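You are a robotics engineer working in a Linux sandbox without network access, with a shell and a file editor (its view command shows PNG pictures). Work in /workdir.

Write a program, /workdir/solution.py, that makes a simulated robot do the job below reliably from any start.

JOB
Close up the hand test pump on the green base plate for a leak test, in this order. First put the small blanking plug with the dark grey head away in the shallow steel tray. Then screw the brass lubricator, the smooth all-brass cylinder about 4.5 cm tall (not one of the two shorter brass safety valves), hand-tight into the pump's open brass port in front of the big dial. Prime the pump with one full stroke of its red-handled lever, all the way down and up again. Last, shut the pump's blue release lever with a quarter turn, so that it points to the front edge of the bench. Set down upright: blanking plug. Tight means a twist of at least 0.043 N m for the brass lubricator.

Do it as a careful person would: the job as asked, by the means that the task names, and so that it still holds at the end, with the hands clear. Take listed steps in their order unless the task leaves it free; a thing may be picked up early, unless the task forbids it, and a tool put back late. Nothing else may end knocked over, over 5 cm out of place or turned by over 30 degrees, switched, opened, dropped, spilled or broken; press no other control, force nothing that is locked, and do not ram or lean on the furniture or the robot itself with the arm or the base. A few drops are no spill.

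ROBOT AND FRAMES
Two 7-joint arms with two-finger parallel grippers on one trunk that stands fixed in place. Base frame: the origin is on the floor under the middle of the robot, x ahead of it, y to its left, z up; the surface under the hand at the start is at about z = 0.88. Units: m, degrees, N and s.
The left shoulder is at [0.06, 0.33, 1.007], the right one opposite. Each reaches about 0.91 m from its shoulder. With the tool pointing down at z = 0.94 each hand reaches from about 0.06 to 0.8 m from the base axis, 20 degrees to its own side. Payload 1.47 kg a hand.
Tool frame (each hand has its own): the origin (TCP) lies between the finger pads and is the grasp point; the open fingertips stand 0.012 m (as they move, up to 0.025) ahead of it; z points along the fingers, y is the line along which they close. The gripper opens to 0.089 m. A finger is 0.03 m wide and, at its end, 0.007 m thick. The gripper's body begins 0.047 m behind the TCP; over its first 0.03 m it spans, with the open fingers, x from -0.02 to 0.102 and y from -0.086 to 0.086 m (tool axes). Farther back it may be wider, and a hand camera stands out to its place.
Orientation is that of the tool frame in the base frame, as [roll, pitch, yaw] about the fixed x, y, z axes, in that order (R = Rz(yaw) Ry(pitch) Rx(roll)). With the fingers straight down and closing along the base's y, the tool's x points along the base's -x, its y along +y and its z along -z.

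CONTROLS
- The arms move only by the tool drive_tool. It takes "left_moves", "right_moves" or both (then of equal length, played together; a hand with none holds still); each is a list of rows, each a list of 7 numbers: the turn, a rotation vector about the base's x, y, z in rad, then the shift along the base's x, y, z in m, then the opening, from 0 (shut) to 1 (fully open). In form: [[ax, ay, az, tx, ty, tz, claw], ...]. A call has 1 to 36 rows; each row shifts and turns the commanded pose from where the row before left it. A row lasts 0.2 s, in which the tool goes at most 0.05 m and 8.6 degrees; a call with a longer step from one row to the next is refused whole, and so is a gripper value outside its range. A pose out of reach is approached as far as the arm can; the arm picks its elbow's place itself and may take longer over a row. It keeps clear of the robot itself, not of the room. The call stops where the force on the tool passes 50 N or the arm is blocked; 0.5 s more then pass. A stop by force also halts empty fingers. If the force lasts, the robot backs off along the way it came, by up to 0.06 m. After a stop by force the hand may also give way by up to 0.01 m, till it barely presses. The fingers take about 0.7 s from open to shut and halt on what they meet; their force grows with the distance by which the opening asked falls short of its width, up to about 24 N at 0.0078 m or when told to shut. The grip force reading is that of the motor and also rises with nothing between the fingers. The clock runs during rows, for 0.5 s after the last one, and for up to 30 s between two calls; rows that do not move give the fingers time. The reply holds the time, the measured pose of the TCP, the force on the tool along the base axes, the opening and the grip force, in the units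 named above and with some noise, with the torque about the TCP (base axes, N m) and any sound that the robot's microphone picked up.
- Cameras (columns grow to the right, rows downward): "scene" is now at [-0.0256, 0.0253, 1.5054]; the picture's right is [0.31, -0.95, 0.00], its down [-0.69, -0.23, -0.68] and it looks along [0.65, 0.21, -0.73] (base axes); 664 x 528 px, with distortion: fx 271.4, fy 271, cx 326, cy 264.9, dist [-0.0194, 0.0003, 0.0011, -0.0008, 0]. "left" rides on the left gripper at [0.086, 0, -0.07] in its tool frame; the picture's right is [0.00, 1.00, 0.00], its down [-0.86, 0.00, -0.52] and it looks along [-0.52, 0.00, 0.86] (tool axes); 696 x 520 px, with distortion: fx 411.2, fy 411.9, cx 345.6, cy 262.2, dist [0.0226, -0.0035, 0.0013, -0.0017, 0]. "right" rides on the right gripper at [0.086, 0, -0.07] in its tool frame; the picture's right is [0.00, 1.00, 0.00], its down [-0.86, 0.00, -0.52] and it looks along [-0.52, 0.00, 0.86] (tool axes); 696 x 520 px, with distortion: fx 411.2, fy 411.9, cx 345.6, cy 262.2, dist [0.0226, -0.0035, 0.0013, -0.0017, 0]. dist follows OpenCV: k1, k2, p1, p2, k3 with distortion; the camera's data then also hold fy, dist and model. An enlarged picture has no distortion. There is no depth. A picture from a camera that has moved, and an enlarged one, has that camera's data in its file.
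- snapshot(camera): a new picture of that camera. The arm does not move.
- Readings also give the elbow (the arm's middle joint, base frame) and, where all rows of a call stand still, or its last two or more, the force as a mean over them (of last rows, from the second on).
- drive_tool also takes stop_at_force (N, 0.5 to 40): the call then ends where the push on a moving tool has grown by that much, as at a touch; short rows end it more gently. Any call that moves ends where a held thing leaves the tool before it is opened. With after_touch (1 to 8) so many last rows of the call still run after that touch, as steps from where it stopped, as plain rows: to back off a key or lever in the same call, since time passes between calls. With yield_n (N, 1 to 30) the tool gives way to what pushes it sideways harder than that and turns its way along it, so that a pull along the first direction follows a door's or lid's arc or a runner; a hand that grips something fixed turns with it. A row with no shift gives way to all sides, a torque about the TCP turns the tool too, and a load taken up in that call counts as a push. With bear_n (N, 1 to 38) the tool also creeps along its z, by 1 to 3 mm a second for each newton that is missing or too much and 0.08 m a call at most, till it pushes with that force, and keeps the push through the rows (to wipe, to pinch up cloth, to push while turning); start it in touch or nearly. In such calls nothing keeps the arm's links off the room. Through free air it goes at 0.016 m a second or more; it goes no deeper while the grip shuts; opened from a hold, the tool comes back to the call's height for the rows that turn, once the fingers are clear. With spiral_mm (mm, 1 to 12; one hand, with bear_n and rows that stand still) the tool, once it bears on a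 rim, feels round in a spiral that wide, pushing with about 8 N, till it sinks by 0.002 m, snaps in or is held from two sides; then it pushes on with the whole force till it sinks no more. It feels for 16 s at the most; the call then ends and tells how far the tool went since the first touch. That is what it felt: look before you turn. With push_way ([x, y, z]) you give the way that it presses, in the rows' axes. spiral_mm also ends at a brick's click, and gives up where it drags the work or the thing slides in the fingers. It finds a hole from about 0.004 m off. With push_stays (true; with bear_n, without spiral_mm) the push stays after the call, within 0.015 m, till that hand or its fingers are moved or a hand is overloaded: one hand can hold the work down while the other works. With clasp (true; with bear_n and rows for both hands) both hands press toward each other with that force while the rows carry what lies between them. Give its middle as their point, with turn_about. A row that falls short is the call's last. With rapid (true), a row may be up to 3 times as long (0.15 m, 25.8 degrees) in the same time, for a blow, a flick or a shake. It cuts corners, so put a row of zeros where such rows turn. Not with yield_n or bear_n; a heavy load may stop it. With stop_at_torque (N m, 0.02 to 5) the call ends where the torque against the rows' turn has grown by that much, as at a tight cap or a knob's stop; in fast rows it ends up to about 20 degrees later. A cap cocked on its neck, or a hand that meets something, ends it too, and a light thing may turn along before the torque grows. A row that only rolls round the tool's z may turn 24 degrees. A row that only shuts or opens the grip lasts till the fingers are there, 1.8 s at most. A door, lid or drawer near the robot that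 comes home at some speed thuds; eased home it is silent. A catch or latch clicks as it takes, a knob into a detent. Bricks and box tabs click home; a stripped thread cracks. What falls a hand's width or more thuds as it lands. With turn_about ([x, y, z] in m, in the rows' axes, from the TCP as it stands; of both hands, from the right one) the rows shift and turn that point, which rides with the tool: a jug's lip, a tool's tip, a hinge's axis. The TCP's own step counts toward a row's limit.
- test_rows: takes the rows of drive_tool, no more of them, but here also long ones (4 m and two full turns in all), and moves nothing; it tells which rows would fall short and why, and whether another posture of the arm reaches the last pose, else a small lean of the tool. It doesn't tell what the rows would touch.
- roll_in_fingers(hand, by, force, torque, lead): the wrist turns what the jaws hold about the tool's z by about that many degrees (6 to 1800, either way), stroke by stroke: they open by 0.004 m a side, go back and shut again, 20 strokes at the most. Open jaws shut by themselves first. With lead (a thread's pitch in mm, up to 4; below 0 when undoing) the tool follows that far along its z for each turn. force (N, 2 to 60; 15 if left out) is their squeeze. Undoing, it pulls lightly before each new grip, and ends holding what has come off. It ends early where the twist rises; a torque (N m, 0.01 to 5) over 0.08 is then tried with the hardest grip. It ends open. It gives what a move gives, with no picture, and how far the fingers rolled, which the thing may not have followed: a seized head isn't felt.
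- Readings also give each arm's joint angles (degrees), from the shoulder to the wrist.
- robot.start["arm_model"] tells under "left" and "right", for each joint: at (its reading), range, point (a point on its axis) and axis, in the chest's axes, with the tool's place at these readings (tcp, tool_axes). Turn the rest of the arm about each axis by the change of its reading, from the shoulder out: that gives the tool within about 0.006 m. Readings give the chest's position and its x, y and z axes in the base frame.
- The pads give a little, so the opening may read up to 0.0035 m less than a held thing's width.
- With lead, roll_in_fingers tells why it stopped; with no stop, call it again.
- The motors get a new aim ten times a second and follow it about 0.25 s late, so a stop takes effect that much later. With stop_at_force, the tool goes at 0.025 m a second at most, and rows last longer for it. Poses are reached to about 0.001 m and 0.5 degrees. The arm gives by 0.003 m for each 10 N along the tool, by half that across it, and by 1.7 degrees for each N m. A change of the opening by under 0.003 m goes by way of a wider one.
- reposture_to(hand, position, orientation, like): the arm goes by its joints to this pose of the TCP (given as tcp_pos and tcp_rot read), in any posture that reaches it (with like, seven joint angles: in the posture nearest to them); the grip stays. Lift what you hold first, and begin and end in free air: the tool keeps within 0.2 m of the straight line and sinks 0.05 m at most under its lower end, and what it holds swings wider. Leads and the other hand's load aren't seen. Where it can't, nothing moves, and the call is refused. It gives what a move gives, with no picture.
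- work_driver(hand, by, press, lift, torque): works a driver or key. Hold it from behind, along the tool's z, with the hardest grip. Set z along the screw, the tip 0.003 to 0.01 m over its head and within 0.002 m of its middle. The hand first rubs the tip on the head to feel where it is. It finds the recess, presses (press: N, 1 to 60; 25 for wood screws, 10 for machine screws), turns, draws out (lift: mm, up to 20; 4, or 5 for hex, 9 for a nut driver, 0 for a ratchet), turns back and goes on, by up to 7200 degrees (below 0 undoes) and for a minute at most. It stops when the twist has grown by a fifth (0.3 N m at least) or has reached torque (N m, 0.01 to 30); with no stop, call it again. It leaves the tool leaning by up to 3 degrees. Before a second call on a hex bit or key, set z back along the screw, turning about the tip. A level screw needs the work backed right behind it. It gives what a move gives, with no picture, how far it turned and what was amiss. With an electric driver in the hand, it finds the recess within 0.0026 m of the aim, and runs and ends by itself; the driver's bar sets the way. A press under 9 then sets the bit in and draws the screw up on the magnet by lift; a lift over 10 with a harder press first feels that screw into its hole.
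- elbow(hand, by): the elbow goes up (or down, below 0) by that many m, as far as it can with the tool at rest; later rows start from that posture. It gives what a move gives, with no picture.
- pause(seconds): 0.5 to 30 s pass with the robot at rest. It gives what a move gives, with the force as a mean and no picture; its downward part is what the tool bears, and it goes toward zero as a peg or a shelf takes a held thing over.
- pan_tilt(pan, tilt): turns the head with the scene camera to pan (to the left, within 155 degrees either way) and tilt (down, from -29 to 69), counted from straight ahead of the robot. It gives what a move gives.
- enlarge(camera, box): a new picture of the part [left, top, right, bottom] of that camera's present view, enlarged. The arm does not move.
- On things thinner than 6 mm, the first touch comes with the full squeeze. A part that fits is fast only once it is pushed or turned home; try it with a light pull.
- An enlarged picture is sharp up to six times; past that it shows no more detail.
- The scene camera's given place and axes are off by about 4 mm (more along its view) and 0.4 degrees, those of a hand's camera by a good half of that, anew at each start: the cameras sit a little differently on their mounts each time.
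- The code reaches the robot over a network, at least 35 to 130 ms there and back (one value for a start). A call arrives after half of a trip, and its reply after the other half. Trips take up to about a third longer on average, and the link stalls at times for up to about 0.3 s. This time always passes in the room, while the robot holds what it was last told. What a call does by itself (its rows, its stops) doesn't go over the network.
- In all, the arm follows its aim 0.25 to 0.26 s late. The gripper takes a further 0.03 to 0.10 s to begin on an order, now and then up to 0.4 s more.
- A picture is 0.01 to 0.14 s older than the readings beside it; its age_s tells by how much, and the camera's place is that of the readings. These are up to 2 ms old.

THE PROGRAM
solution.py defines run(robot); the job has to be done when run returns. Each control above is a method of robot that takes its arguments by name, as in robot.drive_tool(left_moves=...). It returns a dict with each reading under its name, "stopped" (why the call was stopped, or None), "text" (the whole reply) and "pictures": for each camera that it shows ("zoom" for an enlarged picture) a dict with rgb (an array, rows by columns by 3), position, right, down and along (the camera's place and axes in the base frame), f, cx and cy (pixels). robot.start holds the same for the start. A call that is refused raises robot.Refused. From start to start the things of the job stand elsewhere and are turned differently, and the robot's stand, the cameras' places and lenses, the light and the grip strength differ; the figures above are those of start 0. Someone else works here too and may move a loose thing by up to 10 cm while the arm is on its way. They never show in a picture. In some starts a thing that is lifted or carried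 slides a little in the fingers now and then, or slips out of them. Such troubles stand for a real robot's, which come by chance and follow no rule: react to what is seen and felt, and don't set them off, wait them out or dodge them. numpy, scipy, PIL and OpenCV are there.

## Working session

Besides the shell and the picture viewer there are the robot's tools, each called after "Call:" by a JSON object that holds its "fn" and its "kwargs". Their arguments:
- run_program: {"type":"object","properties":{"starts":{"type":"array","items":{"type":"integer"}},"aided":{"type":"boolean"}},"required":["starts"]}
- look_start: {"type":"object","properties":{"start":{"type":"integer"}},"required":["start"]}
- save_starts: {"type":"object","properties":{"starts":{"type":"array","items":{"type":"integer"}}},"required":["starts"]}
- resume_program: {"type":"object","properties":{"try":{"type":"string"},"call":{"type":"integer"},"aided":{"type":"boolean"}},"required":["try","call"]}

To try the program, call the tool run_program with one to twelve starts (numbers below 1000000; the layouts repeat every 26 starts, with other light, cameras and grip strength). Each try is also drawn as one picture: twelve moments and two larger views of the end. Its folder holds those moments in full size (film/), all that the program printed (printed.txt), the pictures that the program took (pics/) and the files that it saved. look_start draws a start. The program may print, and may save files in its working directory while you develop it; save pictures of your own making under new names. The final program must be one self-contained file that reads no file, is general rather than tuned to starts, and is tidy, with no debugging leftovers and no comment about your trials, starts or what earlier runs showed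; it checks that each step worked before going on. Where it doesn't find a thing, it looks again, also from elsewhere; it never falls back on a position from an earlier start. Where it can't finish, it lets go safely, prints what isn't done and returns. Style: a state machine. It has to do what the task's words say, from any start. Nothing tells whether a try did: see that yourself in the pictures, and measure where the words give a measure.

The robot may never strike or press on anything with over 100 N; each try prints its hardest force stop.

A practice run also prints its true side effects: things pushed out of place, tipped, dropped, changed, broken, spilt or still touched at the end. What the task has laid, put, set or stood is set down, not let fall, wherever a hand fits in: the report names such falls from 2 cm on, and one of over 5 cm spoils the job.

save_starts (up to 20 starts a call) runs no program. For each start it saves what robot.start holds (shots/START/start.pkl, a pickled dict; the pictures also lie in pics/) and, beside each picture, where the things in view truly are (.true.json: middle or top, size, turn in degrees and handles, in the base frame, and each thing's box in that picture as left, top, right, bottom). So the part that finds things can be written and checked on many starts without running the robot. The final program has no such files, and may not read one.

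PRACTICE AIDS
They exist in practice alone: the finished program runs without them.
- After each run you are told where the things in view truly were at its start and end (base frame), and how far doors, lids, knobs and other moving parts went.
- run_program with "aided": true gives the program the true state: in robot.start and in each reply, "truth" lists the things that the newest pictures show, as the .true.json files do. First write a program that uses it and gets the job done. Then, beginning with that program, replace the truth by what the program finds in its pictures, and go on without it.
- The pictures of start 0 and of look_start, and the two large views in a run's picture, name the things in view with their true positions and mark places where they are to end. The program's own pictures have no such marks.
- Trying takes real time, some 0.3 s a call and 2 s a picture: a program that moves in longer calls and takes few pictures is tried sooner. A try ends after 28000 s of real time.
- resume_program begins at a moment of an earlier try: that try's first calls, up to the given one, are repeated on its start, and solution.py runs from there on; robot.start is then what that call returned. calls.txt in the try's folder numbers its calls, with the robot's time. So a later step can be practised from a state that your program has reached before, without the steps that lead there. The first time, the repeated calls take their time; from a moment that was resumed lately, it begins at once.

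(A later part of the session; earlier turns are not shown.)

```bash
cd /workdir && sed -n 420,860p solution.py
```

```text
LEVEL = [UP, -UP] + [heading(angle) for angle in range(0, 360, 24)]
PROPPED = [unit(heading(angle) + slope * UP) for angle in range(0, 360, 24) for slope in (-0.45, 0.45)]


def spot(view, shape, wanted, axes, ground=BENCH_Z):
    """Rough poses, best first, where the part may rest on the ground with its axis along one of `axes`.

    `wanted` tells for an array of places which of them are worth a look.
    """
    centre = view.on_level(np.array(view.rgb.shape[1::-1]) / 2, ground)[0]
    view = view.shrunk(0.8 * MM / view.pixel_size(centre))
    size = view.pixel_size(centre)
    edges, steel_like, brass_like = edge_map(view.rgb, 1.1, 1.0), *material_maps(view.rgb)
    width = view.rgb.shape[1]

    def best_near(place, axis, reach, stride):
        middle = view.on_level(view.pixels(place), ground - shape.lowest(Pose(-axis * shape.length / 2, axis)))[0]
        points, tangents, skin, steel = shape.sketch(Pose(middle - axis * shape.length / 2, axis), view.eye)
        where, factors = edge_pixels(view, points, tangents)
        steps = np.arange(-reach, reach + 1, stride)
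        shifts = (steps + width * steps[:, None]).reshape(-1, 1)
        rim, face = ((np.round(pixels) @ [1, width]).astype(int) + shifts for pixels in (where, view.pixels(skin)))
        colours = np.where(steel, steel_like.take(face, mode="clip"), brass_like.take(face, mode="clip"))
        scores = likelihood((edges.take(rim, mode="clip") @ factors.astype(np.complex64)).real / len(where),
                            colours.sum(1) / max(len(skin), 1))
        row, col = divmod(scores.argmax(), len(steps))
        middle = view.on_level(view.pixels(middle) + steps[[col, row]], middle[2])[0]
        return Pose(middle - axis * shape.length / 2, axis, float(scores.max()))

    def distinct(poses):
        kept = []
        for pose in sorted(poses, key=lambda p: -p.score)[:80]:
            if all(apart(pose.foot, other.foot) > 0.012 or pose.axis @ other.axis < 0.93 for other in kept):
                kept.append(pose)
        return kept

    rough = distinct(best_near(place, axis, int(15 * MM / size), 2)
                     for place in blobs(view, size, wanted) for axis in axes)
    turns = Rotation.from_rotvec(np.outer([-12, -6, 0, 6, 12], UP), degrees=True)
    return distinct(best_near(pose.point(shape.length / 2), axis, 3, 1)
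                    for pose in rough[:16] for axis in np.unique(turns.apply(pose.axis).round(6), axis=0))


# --------------------------------------------------------------------------- bench, tray and pump

class Bench:
    """Maps of the bench top as the head sees it: where it is bare, and how far it is to its edge."""

    step = 0.005

    def __init__(self, view):
        image, seen, self.places = view.top_view(WORK_AREA, 0.7, self.step)
        self.bare = cv2.medianBlur(((bench_like(image) > 0.5) & seen).astype(np.uint8), 3)
        wide = cv2.findNonZero(cv2.morphologyEx(self.bare, cv2.MORPH_OPEN, np.ones((9, 9))))
        extent = np.zeros_like(self.bare)
        if wide is not None:
            cv2.fillConvexPoly(extent, cv2.convexHull(wide), 1)
        self.margin = self.step * cv2.distanceTransform(extent, cv2.DIST_L2, 5)

    def read(self, layer, points):
        return sample(layer, (points - self.places[0, 0])[..., 1::-1] / self.step)

    def bears(self, points):
        return self.read(self.margin, points) > 0


@dataclass
class Frame:
    """A place on the bench and the turn of the thing that is there."""
    origin: np.ndarray
    yaw: float
    score: float = 0.0

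    def place(self, ahead, left, z):
        return at_height(self.origin + ahead * heading(self.yaw) + left * heading(self.yaw + 90), z)

    def local(self, points):
        offset = np.asarray(points) - self.origin
        return np.stack([offset @ heading(self.yaw), offset @ heading(self.yaw + 90)], -1)


def grey_like(rgb):
    warm, tint = warmth(rgb), (rgb[..., 1] - (rgb[..., 0] + rgb[..., 2]) / 2) / (rgb[..., 1] + 20)
    return ramp(-np.abs(warm), -0.16, -0.07) * ramp(-np.abs(tint), -0.14, -0.07) * ramp(rgb[..., 1], 35, 55)


def green_like(rgb):
    return ramp((rgb[..., 1] - rgb[..., [0, 2]].max(-1)) / (rgb[..., 1] + 20), 0.01, 0.07)


def red_like(rgb):
    return ramp((rgb[..., 0] - rgb[..., 1:].max(-1)) / (rgb[..., 0] + 20), 0.15, 0.3) * ramp(
        rgb[..., 2] / (rgb[..., 1] + 5), 0.55, 0.68)


def blue_like(rgb):
    return ramp((rgb[..., 2] - rgb[..., 1]) / (rgb[..., 2] + 20), 0.3, 0.38)


# Points on the sides of a unit square: first the two sides along x, then the two along y.
BORDER = np.concatenate([lattice(np.linspace(-0.44, 0.44, 30), [-0.5, 0.5])[:, ::order] for order in (1, -1)])


def find_rectangle(view, around, half, size, likeness, wanted=None):
    """The best level rectangle of this size and colour within `half` of a place, at its height."""
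    step = size[0] / 55
    image, seen, places = view.top_view(around, half + size[0] / 2, step)
    seen &= wanted(places) if wanted else True
    edges, colour = edge_map(image, 1.0, 1.0) * seen, (likeness(image) * seen).astype(np.float32)
    border, inner = (points * size / step for points in (BORDER, lattice(*[np.linspace(-0.44, 0.44, 10)] * 2)))
    squareness = np.repeat([1, -1], len(border) // 2)

    def turned(points, yaw):
        return (points @ [1, 1j] * np.exp(1j * np.radians(yaw)))[:, None].view(float)[:, ::-1]

    def score(yaw, mean):
        along = (edges * np.exp(2j * np.radians(yaw))).real.astype(np.float32)
        return mean(along, turned(border, yaw), squareness) * mean(colour, turned(inner, yaw), 1)

    def everywhere(layer, points, weights):
        reach = int(np.abs(points).max()) + 1
        kernel = np.zeros((2 * reach + 1,) * 2, np.float32)
        np.add.at(kernel, tuple(np.round(points + reach).astype(int).T[::-1]), weights / len(points))
        return cv2.filter2D(layer, -1, kernel, borderType=cv2.BORDER_CONSTANT)

    def cost(trial):
        return -score(trial[2], lambda layer, points, weights: (weights * sample(layer, points + trial[:2])).mean())

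    scores = np.array([score(yaw, everywhere) for yaw in range(0, 180, 4)])
    first = np.array(np.unravel_index(scores.argmax(), scores.shape))[::-1] * [1.0, 1.0, 4.0]
    best = minimize(cost, first, method="Nelder-Mead",
                    options=dict(initial_simplex=np.vstack([first, first + np.eye(3) * [1, 1, 2]]), xatol=0.05))
    col, row, yaw = best.x
    return Frame(places[0, 0] + step * np.array([row, col, 0]), yaw, -best.fun)


TRAY_SIZE, TRAY_WALL = np.array([0.148, 0.098]), 0.003
TRAY_RIM_Z, TRAY_FLOOR_Z = BENCH_Z + 0.0205, BENCH_Z + 0.003
PLATE_SIZE, PLATE_Z = np.array([0.3, 0.23]), BENCH_Z + 0.008

# The pump is measured from its open port: ahead, to the left, and height.
PLATE_MIDDLE = (0.05, -0.085, PLATE_Z)
PORT_TOP_Z, PORT_SEAT_Z = BENCH_Z + 0.028, BENCH_Z + 0.021
LEVER_PIVOT, LEVER_RISE, LEVER_TRAVEL = (0.134, -0.095, BENCH_Z + 0.1), 20, 30
RELEASE_PIVOT, RELEASE_BLADE = (-0.01, -0.17, BENCH_Z + 0.054), np.array([0.056, 0.013])


def find_tray(view, bench, around=WORK_AREA, half=0.4):
    """The tray's frame, first from its outline and then from both edges of its thin rim."""
    tray = find_rectangle(view, at_height(around, TRAY_RIM_Z), half, TRAY_SIZE, grey_like, bench.bears)
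    points = np.array([tray.place(*spot, TRAY_RIM_Z) for wall in (-TRAY_WALL, TRAY_WALL)
                       for spot in BORDER * (TRAY_SIZE + wall)])
    tangents = np.tile(np.repeat([heading(tray.yaw), heading(tray.yaw + 90)], len(BORDER) // 2, axis=0), (2, 1))
    shifts = lattice(np.arange(-8, 8.5, 0.5), np.arange(-8, 8.5, 0.5), [0]) * MM
    matches = edge_match(view, edge_map(view.rgb, 0.9, 1.0), points + shifts[:, None], tangents).mean(1)
    return Frame(tray.origin + shifts[matches.argmax()], tray.yaw, tray.score)


def find_pump(view, bench):
    """The pump's frame, with its origin at the open port, from the outline of its green plate."""
    plate = find_rectangle(view, at_height(WORK_AREA, PLATE_Z), 0.35, PLATE_SIZE, green_like, bench.bears)
    plate.yaw = wrapped(plate.yaw - 90, 180)
    return Frame(plate.place(-PLATE_MIDDLE[0], -PLATE_MIDDLE[1], PORT_TOP_Z), plate.yaw, plate.score)


def pump_yaw(view, pump):
    """The pump's turn, measured more exactly along the front edge of its plate."""
    left, ahead = np.arange(-0.2, 0.04, 0.004), np.arange(-0.085, -0.05, 0.0003)
    points = [[pump.place(x, y, PLATE_Z) for x in ahead] for y in left]
    greenness = sample(blur(view.rgb[..., 1] - view.rgb[..., [0, 2]].max(-1), 1.2), view.pixels(points))
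    edge = ahead[np.gradient(greenness, axis=1).argmax(1)]
    slope, _, low, high = theilslopes(edge, left)
    return pump.yaw - np.degrees(np.arctan(slope)) if high - low < 0.01 else pump.yaw


def on_lever(pump, angle, out, above=0.0):
    """The point `out` along the pump lever and `above` it, with the lever `angle` degrees down."""
    ahead, left, z = LEVER_PIVOT
    offset = complex(out, above) * np.exp(1j * np.radians(LEVER_RISE - angle))
    return pump.place(ahead - offset.real, left, z + offset.imag)


def lever_angle(view, pump):
    """How far down the pump lever is, from where its red handle ends; None if it isn't seen."""
    red, angles = red_like(view.rgb), np.arange(-4, LEVER_TRAVEL + 4)

    def redness(angle, low, high):
        return sample(red, view.pixels([on_lever(pump, angle, out) for out in np.linspace(low, high, 12)])).mean()

    fits = [redness(angle, 0.205, 0.231) - redness(angle, 0.231, 0.257) for angle in angles]
    return float(angles[np.argmax(fits)]) if max(fits) > 0.6 else None


def release_angle(view, pump):
    """How far the blue lever is turned to the right from the front; None if it isn't seen."""
    pivot = pump.place(*RELEASE_PIVOT)
    blade = find_rectangle(view, pivot, 0.045, RELEASE_BLADE, blue_like)
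    angle = wrapped(blade.yaw - pump.yaw - 45, 180) + 45
    middle = pivot + 0.033 * heading(pump.yaw + 180 + angle)
    return angle if blade.score > 0.2 and apart(blade.origin, middle) < 0.015 else None


# --------------------------------------------------------------------------- room for the hand

FINGERTIP, FINGER_HALF_WIDTH, FULL_GAP = 0.025, 0.015, 0.089


@dataclass
class Stance:
    """A pose of the tool: fingers down, pitched about their closing line, then turned by `yaw`.

    At yaw 0 the camera is on the robot's side; a pitch below 0 points the fingers away from it.
    """
    position: np.ndarray
    yaw: float = 0.0
    pitch: float = 0.0

    @classmethod
    def bringing(cls, in_tool, place, yaw, pitch=0.0):
        """The stance that brings a point of the tool frame to a place."""
        return cls(place - cls(np.zeros(3), yaw, pitch).rotation.apply(in_tool), yaw, pitch)

    @property
    def rotation(self):
        return Rotation.from_euler("ZY", [self.yaw, self.pitch + 180], degrees=True)

    def shifted(self, shift):
        return Stance(self.position + shift, self.yaw, self.pitch)

    def not_below(self, z):
        return self.shifted(UP * max(z - self.position[2], 0))


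def hand_points(gap):
    """Points all over the fingers, the gripper's body and its camera, in the tool frame."""
    boxes = [((-FINGER_HALF_WIDTH, FINGER_HALF_WIDTH), (gap / 2, gap / 2 + 0.007), (0.013, FINGERTIP), 0.008),
             ((-FINGER_HALF_WIDTH, FINGER_HALF_WIDTH), (gap / 2, gap / 2 + 0.017), (-0.047, 0.01), 0.012),
             ((-0.02, 0.02), (0, 0.053 + 0.38 * gap), (-0.11, -0.047), 0.022),
             ((-0.058, 0.045), (0, 0.045), (-0.26, -0.085), 0.026),
             ((0.02, 0.108), (0, 0.016), (-0.11, -0.065), 0.023)]
    half = np.concatenate([lattice(*(np.linspace(low, high, int(np.ceil((high - low) / spacing)) + 1)
                                     for low, high in spans)) for *spans, spacing in boxes])
    return np.concatenate([half, half * [1, -1, 1]])


def part_points(shape, pose):
    sideways = np.array(across(pose.axis, np.array([1.0, 0.1, 0.0])))
    return np.concatenate([pose.point(height) + radius * circle(1, 0.75)[:, :2] @ sideways
                           for height, radius in zip(shape.heights, shape.radii)])


@dataclass
class Block:
    """Something to keep clear of: a rectangle, grown by `radius`, that is solid from `bottom` to `top`."""
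    frame: Frame
    half_size: tuple
    radius: float
    top: float
    bottom: float = 0.0

    def distance(self, points):
        outside, z = np.maximum(np.abs(self.frame.local(points)) - self.half_size, 0), points[..., 2]
        return corner_distance(np.hypot(outside[..., 0], outside[..., 1]) - self.radius,
                               np.maximum(z - self.top, self.bottom - z))


class Clutter:
    """All that is neither bare bench nor known. It may be tall, so the gripper's body stays above it."""

    top = BENCH_Z + 0.07

    def __init__(self, bench, known):
        self.bench, free = bench, bench.bare.copy()
        for block in known:
            free[block.distance(bench.places) < 0.022] = 1
        self.room = bench.step * (cv2.distanceTransform(free, cv2.DIST_L2, 5) - 0.5)

    def distance(self, points):
        return corner_distance(self.bench.read(self.room, points), points[..., 2] - self.top)


def corner_distance(beside, above):
    return np.where((beside > 0) & (above > 0), np.hypot(beside, above), np.maximum(beside, above))


def blocks_in(frame, rows):
    """Blocks from rows of mm: ahead, left, half length, half width, radius, top and any underside over the bench."""
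    return [Block(Frame(frame.place(ahead, left, 0), frame.yaw), (long, wide), radius, *(BENCH_Z + np.array(heights)))
            for ahead, left, long, wide, radius, *heights in (np.array(row) * MM for row in rows)]


def pump_blocks(pump):
    return blocks_in(pump, [(50, -85, 115, 150, 0, 8),  # plate
                            (0, 0, 0, 0, 13, 28),  # port
                            (-5, -85, 0, 85, 4, 23), (97, -85, 0, 85, 4, 23),  # pipes across
                            (47, 0, 47, 0, 4, 23), (45, -174, 55, 0, 4, 23),  # pipes along
                            (95, 0, 0, 0, 13, 70),  # stalk of the dial
                            (95, 0, 12, 43, 0, 135, 72), (95, 0, 12, 30, 0, 155, 58),  # dial
                            (120, -95, 20, 0, 16, 125),  # ram and pivot
                            (72, -95, 26, 0, 12, 140, 105), (20, -95, 26, 0, 12, 160, 123),  # pump lever
                            (-22, -95, 16, 0, 13, 176, 136), (-54, -95, 16, 0, 13, 190, 148),  # its handle
                            (-10, -170, 0, 0, 14, 57), (-10, -200, 0, 30, 7, 54),  # release lever
                            (100, -178, 0, 0, 40, 95)])  # reservoir


def tray_blocks(tray):
    return blocks_in(tray, [(0, 0, 73, 48, 0, 3),
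                            (0, 48.5, 73.5, 0, 2, 22), (0, -48.5, 73.5, 0, 2, 22),
                            (73.5, 0, 0, 48.5, 2, 22), (-73.5, 0, 0, 48.5, 2, 22)])


def part_block(shape, pose):
    middle = pose.point(shape.length / 2)
    return Block(Frame(middle, bearing(pose.axis)), (np.hypot(*pose.axis[:2]) * shape.length / 2, 0),
                 shape.radius, part_points(shape, pose)[:, 2].max())


def grounded(blocks):
    """The blocks with the space under any overhang filled in."""
    return [replace(block, bottom=0.0) if isinstance(block, Block) else block for block in blocks]


def clearance(points, stances, blocks):
    """The least distance from these points of the tool frame to the blocks, over some stances."""
    placed = np.array([stance.rotation.apply(points) + stance.position for stance in stances])
    body, least = points[:, 2] < -0.045, 0.03
    for block in blocks:
        near = (placed[..., 2] < block.top + least) & (body | isinstance(block, Block))
        least = block.distance(placed[near]).min(initial=least)
    return least


def hold_point(limits):
    """Where between the pads to hold a part so that the fingertips stay off the ground.

    Each limit gives a pitch of the hand and how high the held point then is over the ground.
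    """
    points = lattice(np.linspace(-0.012, 0.012, 25), [0.0], np.linspace(0.01, 0.021, 12))
    cost = np.linalg.norm(points - [0, 0, 0.015], axis=1)
    for pitch, height in limits:
        cos, sin, _ = heading(pitch)
        depth = (FINGERTIP - points[:, 2]) * cos + points[:, 0] * sin + FINGER_HALF_WIDTH * abs(sin)
        cost += 10 * np.maximum(depth + 3 * MM - height, 0)
    return points[cost.argmin()]


LOW_PITCH, HIGH_PITCH = -35, 55
LEANS = (0, 25, -25, 40, HIGH_PITCH)


@dataclass
class Grasp:
    """A way to take a part `width` wide and to put it down at pitch `end`. A low rank is a good one.

    A width of zero stands for a nudge: the shut fingertips roll the part to where it can be taken.
    """
    stance: Stance
    width: float
    gap: float
    end: float
    rank: float

    def way_in(self, blocks, reaches):
        """Stances that lead from under open sky to just over the grasp; None if there is no such way."""
        points, low = hand_points(self.gap), self.stance.shifted(0.025 * UP)
        roofs = grounded(block for block in blocks if isinstance(block, Block) and block.bottom)
        if clearance(points, [self.stance], roofs) > 0.002:
            return [self.stance.shifted(0.05 * UP)]
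        if clearance(points, [low], blocks) > 0.004:
            for out, turn, slope in product((0.04, 0.08, 0.12), range(0, 360, 30), (0.6, 0)):
                line = [low.shifted(by * (heading(turn) + slope * UP)) for by in np.arange(out, 0, -0.015)]
                if (reaches(line[0]) and clearance(points, line[:1], roofs) > 0.012
                        and clearance(points, line, blocks) > 0.004):
                    return [line[0], low]
        return None

    @property
    def fingertips(self):
        tips = [[0, side * self.gap / 2, FINGERTIP] for side in (-1, 1)]
        return self.stance.rotation.apply(tips) + self.stance.position


def grasps(shape, part, yaws):
    """All ways to take a part.

    A quarter turn of the hand stands a lying part up, and lays an inverted one down. A part
    that leaves no room for that is taken any way round, to be moved to where there is room.
    """
    lowest = shape.lowest(part)

    def stance_at(height, yaw, pitch, *limits, aside=0.0):
        point = part.point(height)
        return Stance.bringing(hold_point([(pitch, point[2] - lowest), *limits]) + [aside, 0, 0], point, yaw, pitch)

    def square_on(yaw, pitch, end, rank):
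        waist, then_high = (shape.length - 0.021, shape.radius) if part.tilt > 150 else (shape.waist, shape.waist)
        stance = stance_at(waist, yaw, pitch, *[(end, then_high)] * (end != pitch))
        return Grasp(stance, 2 * shape.radius, 2 * shape.radius + 0.016, end, rank)

    if part.tilt < 10:
        yield from (square_on(yaw, lean, lean, abs(lean) / 12) for lean in (-12, *LEANS) for yaw in yaws)
    elif part.tilt > 150:
        for pitch, end, rank in ((LOW_PITCH, HIGH_PITCH, 0), (HIGH_PITCH, LOW_PITCH, 0), (0, 0, 1)):
            yield from (square_on(yaw, pitch, end, rank) for yaw in yaws)
    else:
        head, share = bearing(part.axis), min(part.tilt / 90, 1)
        yield square_on(head + 180, LOW_PITCH * share, HIGH_PITCH * share, 0)
        yield square_on(head, HIGH_PITCH * share, LOW_PITCH * share, 0)
        for turn, lean, aside in product(range(0, 360, 15), LEANS, np.array([0, 5, -5, 10, -10]) * MM):
            cos, sin, _ = heading(turn)
            along = (shape.length / 2 - shape.heights) * np.hypot(*part.axis[:2]) * sin
            low, high = (along - shape.radii * abs(cos)).min(), (along + shape.radii * abs(cos)).max()
            stance = stance_at(shape.length / 2, head + turn, lean, aside=aside)
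            yield Grasp(stance.shifted((low + high) / 2 * heading(head + turn + 90)), high - low, high - low + 0.009,
                        lean, 1 + abs(sin * cos) + abs(lean) / 40 + abs(aside) / 0.02)
        crown = part.point(shape.waist) + UP * (shape.radius + FINGERTIP)
        for yaw, aside in product((head + 90, head + 270), (0, 0.008, -0.008)):
            yield Grasp(Stance(crown + aside * heading(yaw), yaw), 0, 0, 0, 3 + abs(aside) / 0.02)
# --------------------------------------------------------------------------- arms

class Setback(Exception):
    """A step did not work and has to be tried again."""


class Slipped(Setback):
    """The part has left the fingers."""


class GiveUp(Exception):
    """The job cannot be finished."""


class Arm:
    """One arm with its gripper and camera. `held` is the shape in the fingers, `hold` its pose there."""

    SIGHT_FROM, SIGHT_ALONG = np.array([0.086, 0.0, -0.07]), np.array([-0.52, 0.0, 0.86])
    EASY_POSTURE = [10, -40, 0, 105, 0, 115, -120]

    def __init__(self, robot, side):
        self.robot, self.side, self.sign = robot, side, 1 if side == "left" else -1
```

```bash
cd /workdir && sed -n 860,1290p solution.py
```

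```text
        self.robot, self.side, self.sign = robot, side, 1 if side == "left" else -1
        self.shoulder = np.array([0.06, 0.33 * self.sign, 1.007])
        self.read(robot.start)
        self.aim, self.aim_gap = (self.position, self.rotation), FULL_GAP
        self.first_pose, self.camera = self.aim, Camera(robot, side)
        self.held = self.hold = None
        self.way_out = []  # the stances by which the hand came in under an overhang
        self.depth_error = 0.0  # how much too far off the camera saw the held part before it was gripped

    def read(self, reply):
        self.position = np.array(reply[f"{self.side}_tcp_pos"])
        self.rotation = Rotation.from_euler("xyz", reply[f"{self.side}_tcp_rot"], degrees=True)
        self.gap = reply[f"{self.side}_finger_gap"]
        self.twist = reply[f"{self.side}_torque"][2]
        self.elbow = reply[f"{self.side}_elbow"][2]
        self.joints = reply[f"{self.side}_joint angles"]

    @property
    def stance(self):
        """The commanded pose, with its yaw counted as the wrist is wound."""
        position, rotation = self.aim
        x, y, z = rotation.as_matrix().T
        near = self.outward(position) + self.sign * (self.joints[6] + 180)
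        return Stance(position, near + wrapped(bearing(y) - 90 - near), float(np.degrees(np.arctan2(x[2], -z[2]))))

    @property
    def part(self):
        """Where the held part is."""
        return self.hold.moved(self.rotation, self.position)

    @property
    def upright_pitch(self):
        """The pitch of the hand that stands the held part up; None if the hand cannot do that."""
        x, y, z = self.hold.axis
        pitch = float(np.degrees(np.arctan2(x, -z)))
        return pitch if abs(y) < 0.12 and LOW_PITCH - 8 < pitch < HIGH_PITCH + 10 else None

    def outward(self, point):
        return bearing(point - self.shoulder)

    def winding(self, stance):
        """How far the wrist is wound from its stop, where the camera faces the shoulder."""
        return (self.sign * (stance.yaw - self.outward(stance.position)) + 10) % 360 - 10

    def yaws(self, point):
        """Turns of the hand at a place, the easiest first, or those that swing a held part least."""
        windings = [45, 25, 65, 90, 115, 140, 165, 190, 215, 240, 270, 300, 330]
        if self.held:
            windings.sort(key=lambda winding: abs(winding - self.winding(self.stance)))
        return [self.outward(point) + self.sign * winding for winding in windings]

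    def spans(self, stance):
        """Whether the arm is neither stretched nor folded up in this stance."""
        fingers = stance.rotation.apply(UP)
        flange = stance.position - 0.247 * fingers - self.shoulder
        along = flange @ fingers
        span = np.hypot(along, np.linalg.norm(flange - along * fingers) - 0.076)
        return span < 0.635 and np.linalg.norm(flange) > 0.205 and np.hypot(*flange[:2]) > 0.12

    def reaches(self, stance):
        slack = 8 + abs(stance.pitch) / 2
        return self.spans(stance) and slack <= self.winding(stance) <= 360 - slack

    def in_span(self, stance):
        """The stance, moved towards or away from the shoulder as far as the arm needs."""
        out = heading(self.outward(stance.position))
        moved = (stance.shifted(way * by * out) for by in np.arange(0, 0.2, 0.005) for way in (-1, 1))
        return next(filter(self.spans, moved), stance)

    def outline(self, gap=None):
        """Points all over the hand and what it holds, in the tool frame."""
        hand = hand_points(self.gap if gap is None else gap)
        return np.concatenate([hand, part_points(self.held, self.hold)]) if self.held else hand

    # ----- moving

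    def drive(self, rows, **options):
        """Run rows of turn, shift and opening, and tell whether the arm stopped early."""
        rows = np.array(rows, float)
        reply = self.robot.drive_tool(**{f"{self.side}_moves": rows.tolist()}, **options)
        self.read(reply)
        stopped = bool(reply["stopped"]) or any("out of reach" in name for name in reply)
        for row in rows:
            self.aim = self.aim[0] + row[3:6], Rotation.from_rotvec(row[:3]) * self.aim[1]
        if stopped or "bear_n" in options:
            self.aim = self.position, self.rotation
        if self.held and self.gap < 0.012:
            raise Slipped(f"the {self.held.name} slipped out of the fingers")
        return stopped

    def follow(self, stances, **options):
        """Go through the stances, and tell whether the arm stopped early."""
        rows, (position, rotation) = [], self.aim
        for stance in stances:
            turn, shift = (stance.rotation * rotation.inv()).as_rotvec(), stance.position - position
            pieces = int(max(np.linalg.norm(turn) / 0.145, np.linalg.norm(shift) / 0.049)) + 1
            rows += [[*turn / pieces, *shift / pieces, self.aim_gap / FULL_GAP]] * pieces
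            position, rotation = stance.position, stance.rotation
        return any(self.drive(rows[first:first + 36], **options) for first in range(0, len(rows), 36))

    def path(self, start, goal, step, bulge=0.0):
        """Stances from start to goal on an arc round the shoulder, bent sideways by `bulge`."""
        ends = np.array([[apart(end.position, self.shoulder), self.outward(end.position), end.position[2],
                          end.yaw, end.pitch] for end in (start, goal)])
        out, swing, rise, yaw, pitch = ends[1] - ends[0]
        length = np.linalg.norm([out, np.radians(swing) * ends[:, 0].max(), rise]) + 3 * abs(bulge)
        count = int(np.ceil(max(length / step, np.hypot(yaw, pitch) / (5 if self.held else 7.5), 1)))
        aside = bulge * heading(bearing(goal.position - start.position) + 90)
        return [Stance(at_height(self.shoulder + out * heading(swing) + aside * np.sin(np.pi * row / count), z), *turn)
                for row, (out, swing, z, *turn) in enumerate(np.linspace(*ends, count + 1))][1:]

    def towards(self, goal, step):
        """The short way from here to a goal nearby."""
        start = self.stance
        return self.path(start, Stance(goal.position, start.yaw + wrapped(goal.yaw - start.yaw), goal.pitch), step)

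    def go(self, stances, within):
        """Follow stances through free air, then correct the last until it is reached `within`."""
        goal = stances[-1]
        for _ in range(4):
            stopped = self.follow(stances)
            off = np.linalg.norm(self.position - goal.position)
            if stopped or off > 0.03:
                raise Setback(f"the {self.side} hand did not get to its place")
            position, rotation = self.aim
            askew = (self.rotation * rotation.inv()).as_rotvec()
            if off < within and np.linalg.norm(askew) < 0.006 + 5 * within:
                return
            gain = 1.0 if off > 0.004 else 0.6
            self.aim = position + gain * (self.position - position), Rotation.from_rotvec(gain * askew) * rotation
            stances = self.towards(goal, 0.01)

    def move(self, goal, within=0.003):
        self.go(self.towards(goal, 0.012), within)

    def back_out(self):
        """Come out from under an overhang the way the hand went in."""
        while self.way_out:
            self.move(self.way_out[-1])
            self.way_out.pop()

    def rise(self, by):
        self.back_out()
        self.move(self.in_span(self.stance.shifted(UP * by)))

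    def lift_elbow(self):
        if self.elbow < 1.17:
            self.read(self.robot.elbow(hand=self.side, by=0.2))

    def untwist(self, rest):
        """If the upper arm has wound itself round, go to a resting stance in an easy posture."""
        if abs(self.joints[2]) < 65 or self.held:
            return
        with suppress(Setback, self.robot.Refused):
            self.move(self.in_span(self.stance.not_below(rest.position[2] - 0.05)), within=0.01)
            self.read(self.robot.reposture_to(
                hand=self.side, position=rest.position.tolist(), like=self.EASY_POSTURE,
                orientation=rest.rotation.as_euler("xyz", degrees=True).tolist()))
            self.aim = self.position, self.rotation

    def travel(self, goal, blocks, within=0.003):
        """Up, across and down to the goal. A held part stays low and goes round things if it can."""
        start, points = self.stance, self.outline()
        goal = Stance(goal.position, self.outward(goal.position) + self.sign * self.winding(goal), goal.pitch)
        step, ground = (0.014, BENCH_Z + 0.022) if self.held else (0.04, BENCH_Z + 0.075)
        blocks = grounded(blocks) + [Block(Frame(self.shoulder, 0), (0, 0), 2.0, ground)]
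        for z, bulge in product(np.arange(ground + 0.035, 1.2, 0.008), (0, 0.04, -0.04, 0.08, -0.08)):
            up, over = start.not_below(z), goal.not_below(z)
            if clearance(points, [self.in_span(up), self.in_span(over)], blocks) < 0.008:
                continue
            way = [self.in_span(stance) for stance in self.path(up, over, step, bulge)]
            if clearance(points, way, blocks) >= 0.008:
                lift = self.path(start, up, step) if z > start.position[2] else []
                self.go([*map(self.in_span, lift), *way, *map(self.in_span, self.path(over, goal, step / 2))], within)
                return self.lift_elbow()
        raise Setback(f"there is no clear way for the {self.side} hand")

    def feel(self, goal, force, step=MM):
        """Move slowly towards the goal, and tell whether the hand met something on the way."""
        return self.follow(self.towards(goal, step), stop_at_force=force)

    def set_gap(self, *gaps):
        """Ask for these finger gaps, one after the other."""
        self.aim_gap = gaps[-1]
        self.drive([[0] * 6 + [gap / FULL_GAP] for gap in gaps])

    def grip(self, width):
        """Shut gently on something of this width, and tell whether it is in the fingers."""
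        self.set_gap(*np.arange(min(self.aim_gap - 0.0035, width + 0.007), width - 0.005, -0.0035), 0, 0)
        return min(width - 0.0045, 0.019) < self.gap < width + 0.0045

    def let_go(self):
        self.held = self.hold = None
        self.set_gap(*np.clip(self.gap + np.array([-3, 1, 5, 10, 16]) * MM, 0, FULL_GAP))

    def mean_twist(self):
        readings = []
        for _ in range(4):
            self.set_gap(self.aim_gap)
            readings.append(self.twist)
        return float(np.mean(readings))

    # ----- looking

    def facing(self, place, distance, yaw, pitch=0.0):
        """The stance in which the camera looks at a place from this distance."""
        return Stance.bringing(self.SIGHT_FROM + distance * self.SIGHT_ALONG, place, yaw, pitch)

    def zoom(self, place, half):
        """An enlarged view that reaches `half` to either side of a place."""
        position, rotation = self.first_pose
        at_first = position + (rotation * self.rotation.inv()).apply(place - self.position)
        return self.camera.enlarge(View(self.camera.first, self.camera.mount).box(at_first, half))

    def see_hold(self):
        """Measure how the held part sits in the fingers, in case it has slid; False if it isn't seen."""
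        before, waist = self.part, self.held.waist
        middle = before.point(waist)
        view = self.zoom(middle, 0.04)
        leans = [self.rotation.apply([0, np.radians(lean), 0]) for lean in (0, -5, 5, -10, 10, -16, 16)]
        axes = Rotation.from_rotvec(leans).apply(before.axis)
        slides = self.rotation.apply(lattice(np.arange(-9, 10), [-1, 0, 1], np.arange(-7, 13)) * MM)
        level, *leant = best_shift(view, self.held, [Pose(middle - waist * axis, axis) for axis in axes], slides)
        starts = [before, level] + sorted(leant, key=lambda pose: -pose.score)[:2]
        seen = max((refine(view, self.held, start) for start in starts),
                   key=lambda pose: pose.score - 0.4 * np.linalg.norm(pose.axis - before.axis))
        if seen.score < 0.35:
            return False
        head, sight = seen.point(self.held.length), unit(middle - view.eye)
        if abs(seen.axis @ sight) > 0.995:  # seen end on, its lean does not show
            seen.axis = before.axis
        seen.foot = head - self.held.length * seen.axis - self.depth_error * sight
        if max(np.linalg.norm(seen.point(height) - before.point(height)) for height in (0, waist)) > 1.5 * MM:
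            self.take(self.held, seen)
        return True

    def take(self, shape, part):
        """Note that the fingers hold a part that is now at this pose."""
        back = self.rotation.inv()
        self.held, self.hold = shape, part.moved(back, -back.apply(self.position))


# --------------------------------------------------------------------------- the job

PARKED = {"left": Stance(np.array([0.25, 0.44, 1.22]), 70), "right": Stance(np.array([0.3, -0.33, 1.25]), -25)}
TIGHT = 0.12  # N m, well above the least twist that counts as tight
MOST_VISITS = 30


class Job:
    """The state machine. Each state does one thing, checks it, and returns the next state."""

    def __init__(self, robot):
        self.robot = robot
        self.left, self.right, self.head = Arm(robot, "left"), Arm(robot, "right"), Camera(robot, "scene")
        self.agenda = [("blanking plug stood in the tray", PLUG, self.survey),
                       ("lubricator screwed in hand-tight", LUBRICATOR, self.find_part),
                       ("pump primed with one full stroke", None, self.prime),
                       ("release lever shut", None, self.shut_release),
                       ("blanking plug seen in the tray at the end", PLUG, self.locate_tray)]
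        self.scene = self.bench = self.pump = self.tray = self.clutter = self.grasp = None
        self.known = {}  # where each part was last seen
        self.placed = False  # whether the part last handled was set down in the tray, or tightened
        self.misses, self.doubted, self.tried_tips, self.failed_spots = 0, [], [], []

    @property
    def shape(self):
        return self.agenda[0][1]

    @property
    def seated(self):
        """The lubricator's pose in the port."""
        return Pose(at_height(self.pump.origin, PORT_SEAT_Z + MM), UP, 1.0)

    def run(self):
        state, visits = self.agenda[0][2], Counter()
        while state:
            visits[len(self.agenda), state] += 1
            if visits[len(self.agenda), state] > MOST_VISITS:
                raise GiveUp("too many attempts have failed")
            try:
                state = state()
            except Slipped as slip:
                print(f"Setback: {slip}.")
                self.known[self.shape] = Pose(at_height(self.left.position, BENCH_Z), UP)
                self.left.held, state = None, self.find_part
            except (Setback, self.robot.Refused) as setback:
                print(f"Setback: {setback}.")
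                state = self.after_setback(state)

    def after_setback(self, state):
        """Empty the hand first, and look at a part again before it is handled again."""
        if self.left.held:
            return self.set_aside
        handling = self.pick, self.nudge, self.set_aside, self.put_in_tray, self.insert, self.straddle, self.screw
        return self.find_part if state in handling else state

    def step_done(self):
        print(f"Done: {self.agenda.pop(0)[0]}.")
        return self.agenda[0][2] if self.agenda else None

    def stand_down(self):
        """Put down whatever is still held, and take both hands clear."""
        for hand in (self.right, self.left):
            with suppress(Setback, self.robot.Refused):
                if hand.held:
                    hand.feel(hand.stance.shifted(-0.15 * UP), 2.5, 2 * MM)
            with suppress(Setback, self.robot.Refused):
                if hand.aim_gap == 0:
                    hand.let_go()
                self.park(hand)

    # ----- getting about and looking

    def blocks(self, without=None):
        """Everything known to be in the way."""
        fixed = (pump_blocks(self.pump) if self.pump else []) + (tray_blocks(self.tray) if self.tray else [])
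        parts = [part_block(shape, pose) for shape, pose in self.known.items() if shape is not without]
        return fixed + parts + ([self.clutter] if self.clutter else [])

    def ground(self, place):
        """Height of the bench, the tray's floor or the pump's plate, whichever is at this place."""
        return max([BENCH_Z] + [block.top for block in self.blocks()
                                if block.top <= PLATE_Z and block.distance(at_height(place, BENCH_Z)) <= 0])

    def travel(self, hand, goal, within=0.003):
        hand.back_out()
        hand.untwist(PARKED[hand.side])
        hand.travel(goal, self.blocks(without=hand.held), within)

    def park(self, hand):
        if np.linalg.norm(hand.position - PARKED[hand.side].position) > 0.01:
            self.travel(hand, PARKED[hand.side], within=0.01)

    def face(self, place, distance):
        """Point the left camera at a place, from another side after each miss; False if it can't be."""
        hand, blocks, points = self.left, grounded(self.blocks()), hand_points(FULL_GAP)
        yaws = np.roll(hand.yaws(place), -3 * self.misses)
        stances = (hand.facing(place, distance + farther, yaw, pitch)
                   for farther, pitch, yaw in product((0, 0.04, 0.08, 0.14), (0, -15), yaws))
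        clear = (stance for stance in stances if hand.reaches(stance) and clearance(points, [stance], blocks) > 0.015)
        for stance in islice(clear, 0, 6, 2):
            with suppress(Setback):
                self.travel(hand, stance, within=0.006)
                if hand.aim_gap < FULL_GAP:
                    hand.set_gap(FULL_GAP)
                return True
        return False

    def hand_views(self, places=None, distance=0.38):
        """Wide views from the left hand, of these places or else of all the bench in its reach."""
        if places is None:
            places = [self.left.shoulder + out * heading(swing)
                      for out, swing in ((0.55, -35), (0.3, -55), (0.3, -5), (0.3, 45), (0.6, 10))]
        for place in places:
            if self.face(at_height(place, BENCH_Z), distance):
                yield self.left.camera.look()

    def head_views(self):
        """Enlarged views from the head of the bench in the left hand's reach."""
        self.park(self.left)
        for out, swing in ((0.22, 20), (0.42, -35)):
            yield self.head.enlarge(self.scene.box(at_height(self.left.shoulder + out * heading(swing), BENCH_Z), 0.3))

    def in_reach(self, places):
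        return self.bench.bears(places) & (np.linalg.norm((places - self.left.shoulder)[:, :2], axis=1) < 0.76)

    def free_spot(self, near):
        """A place with bare bench all round it, well back from the edge, in easy reach of the left hand."""
        below = at_height(self.left.shoulder, BENCH_Z)
        places = below + lattice(np.arange(0, 0.6, 0.005), np.arange(-0.6, 0.45, 0.005), [0])
        blocks = grounded(self.blocks(without=self.left.held)) + self.failed_spots
        room = np.min([0.65 * self.bench.read(self.bench.margin, places),
                       *(block.distance(places) for block in blocks)], axis=0)
        awkward = np.maximum(np.abs(np.linalg.norm(places - below, axis=1) - 0.37) - 0.08, 0)
        return places[np.argmin(awkward + 0.12 * np.linalg.norm(places - near, axis=1) - np.minimum(room, 0.13))]

    def avoid_spot(self, place):
        self.failed_spots.append(Block(Frame(place, 0), (0, 0), 0, BENCH_Z))

    # ----- finding things

    def survey(self):
        """Take the hands out of the way, and see from the head roughly where things are."""
        self.park(self.right)
        self.park(self.left)
        self.robot.pan_tilt(pan=15 + 10 * self.misses, tilt=55)
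        self.scene = self.head.look()
        self.bench = Bench(self.scene)
        if not self.bench.margin.any():
            self.miss("bench")
        pump, tray = find_pump(self.scene, self.bench), find_tray(self.scene, self.bench)
        self.pump, self.tray = pump if pump.score > 0.08 else None, tray if tray.score > 0.25 else None

        def wanted(places):
            return self.in_reach(places) & (pump_blocks(pump)[0].distance(places) > 0.02)

        for view, shape in product(self.head_views(), (PLUG, LUBRICATOR)):
            for pose in spot(view, shape, wanted, [UP])[:1]:
                if pose.score > (self.known[shape].score if shape in self.known else 0.3):
                    self.known[shape] = pose
        self.clutter = Clutter(self.bench, self.blocks())
        return self.calibrate

    def calibrate(self):
        """Find how the left camera sits on its mount."""
        patch, pictures = self.free_spot(PARKED["left"].position), []
        for distance, winding in ((0.19, 200), (0.29, 115), (0.19, 35)):
            self.travel(self.left, self.left.facing(patch, distance, self.left.outward(patch) + winding), within=0.006)
            pictures.append(self.left.camera.picture())
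        mount = fit_mount(pictures, patch)
        if mount is None and len(self.failed_spots) < 2:
            self.avoid_spot(patch)
            raise Setback("the bench shows too little pattern there")
        self.left.camera.mount = np.zeros(6) if mount is None else mount
        return self.locate_port

    def locate_port(self):
        shifts = lattice(np.arange(-28, 29), np.arange(-28, 29), [0]) * MM
        for view in chain([self.scene], self.hand_views()):
            pump = find_pump(view, self.bench)
            if pump.score < 0.08:
                continue
            self.pump = pump
            self.travel(self.left, self.left.facing(pump.origin, 0.24, pump.yaw + 5))
            guess = Pose(pump.origin - PORT.length * UP, UP)
            close = self.left.zoom(pump.origin, 0.055)
            port = refine(close, PORT, next(best_shift(close, PORT, [guess], shifts)), slide_only=True)
            if port.score > 0.5:
                pump.origin = port.point(PORT.length)
                return self.locate_tray if self.shape is PLUG else self.find_part
```

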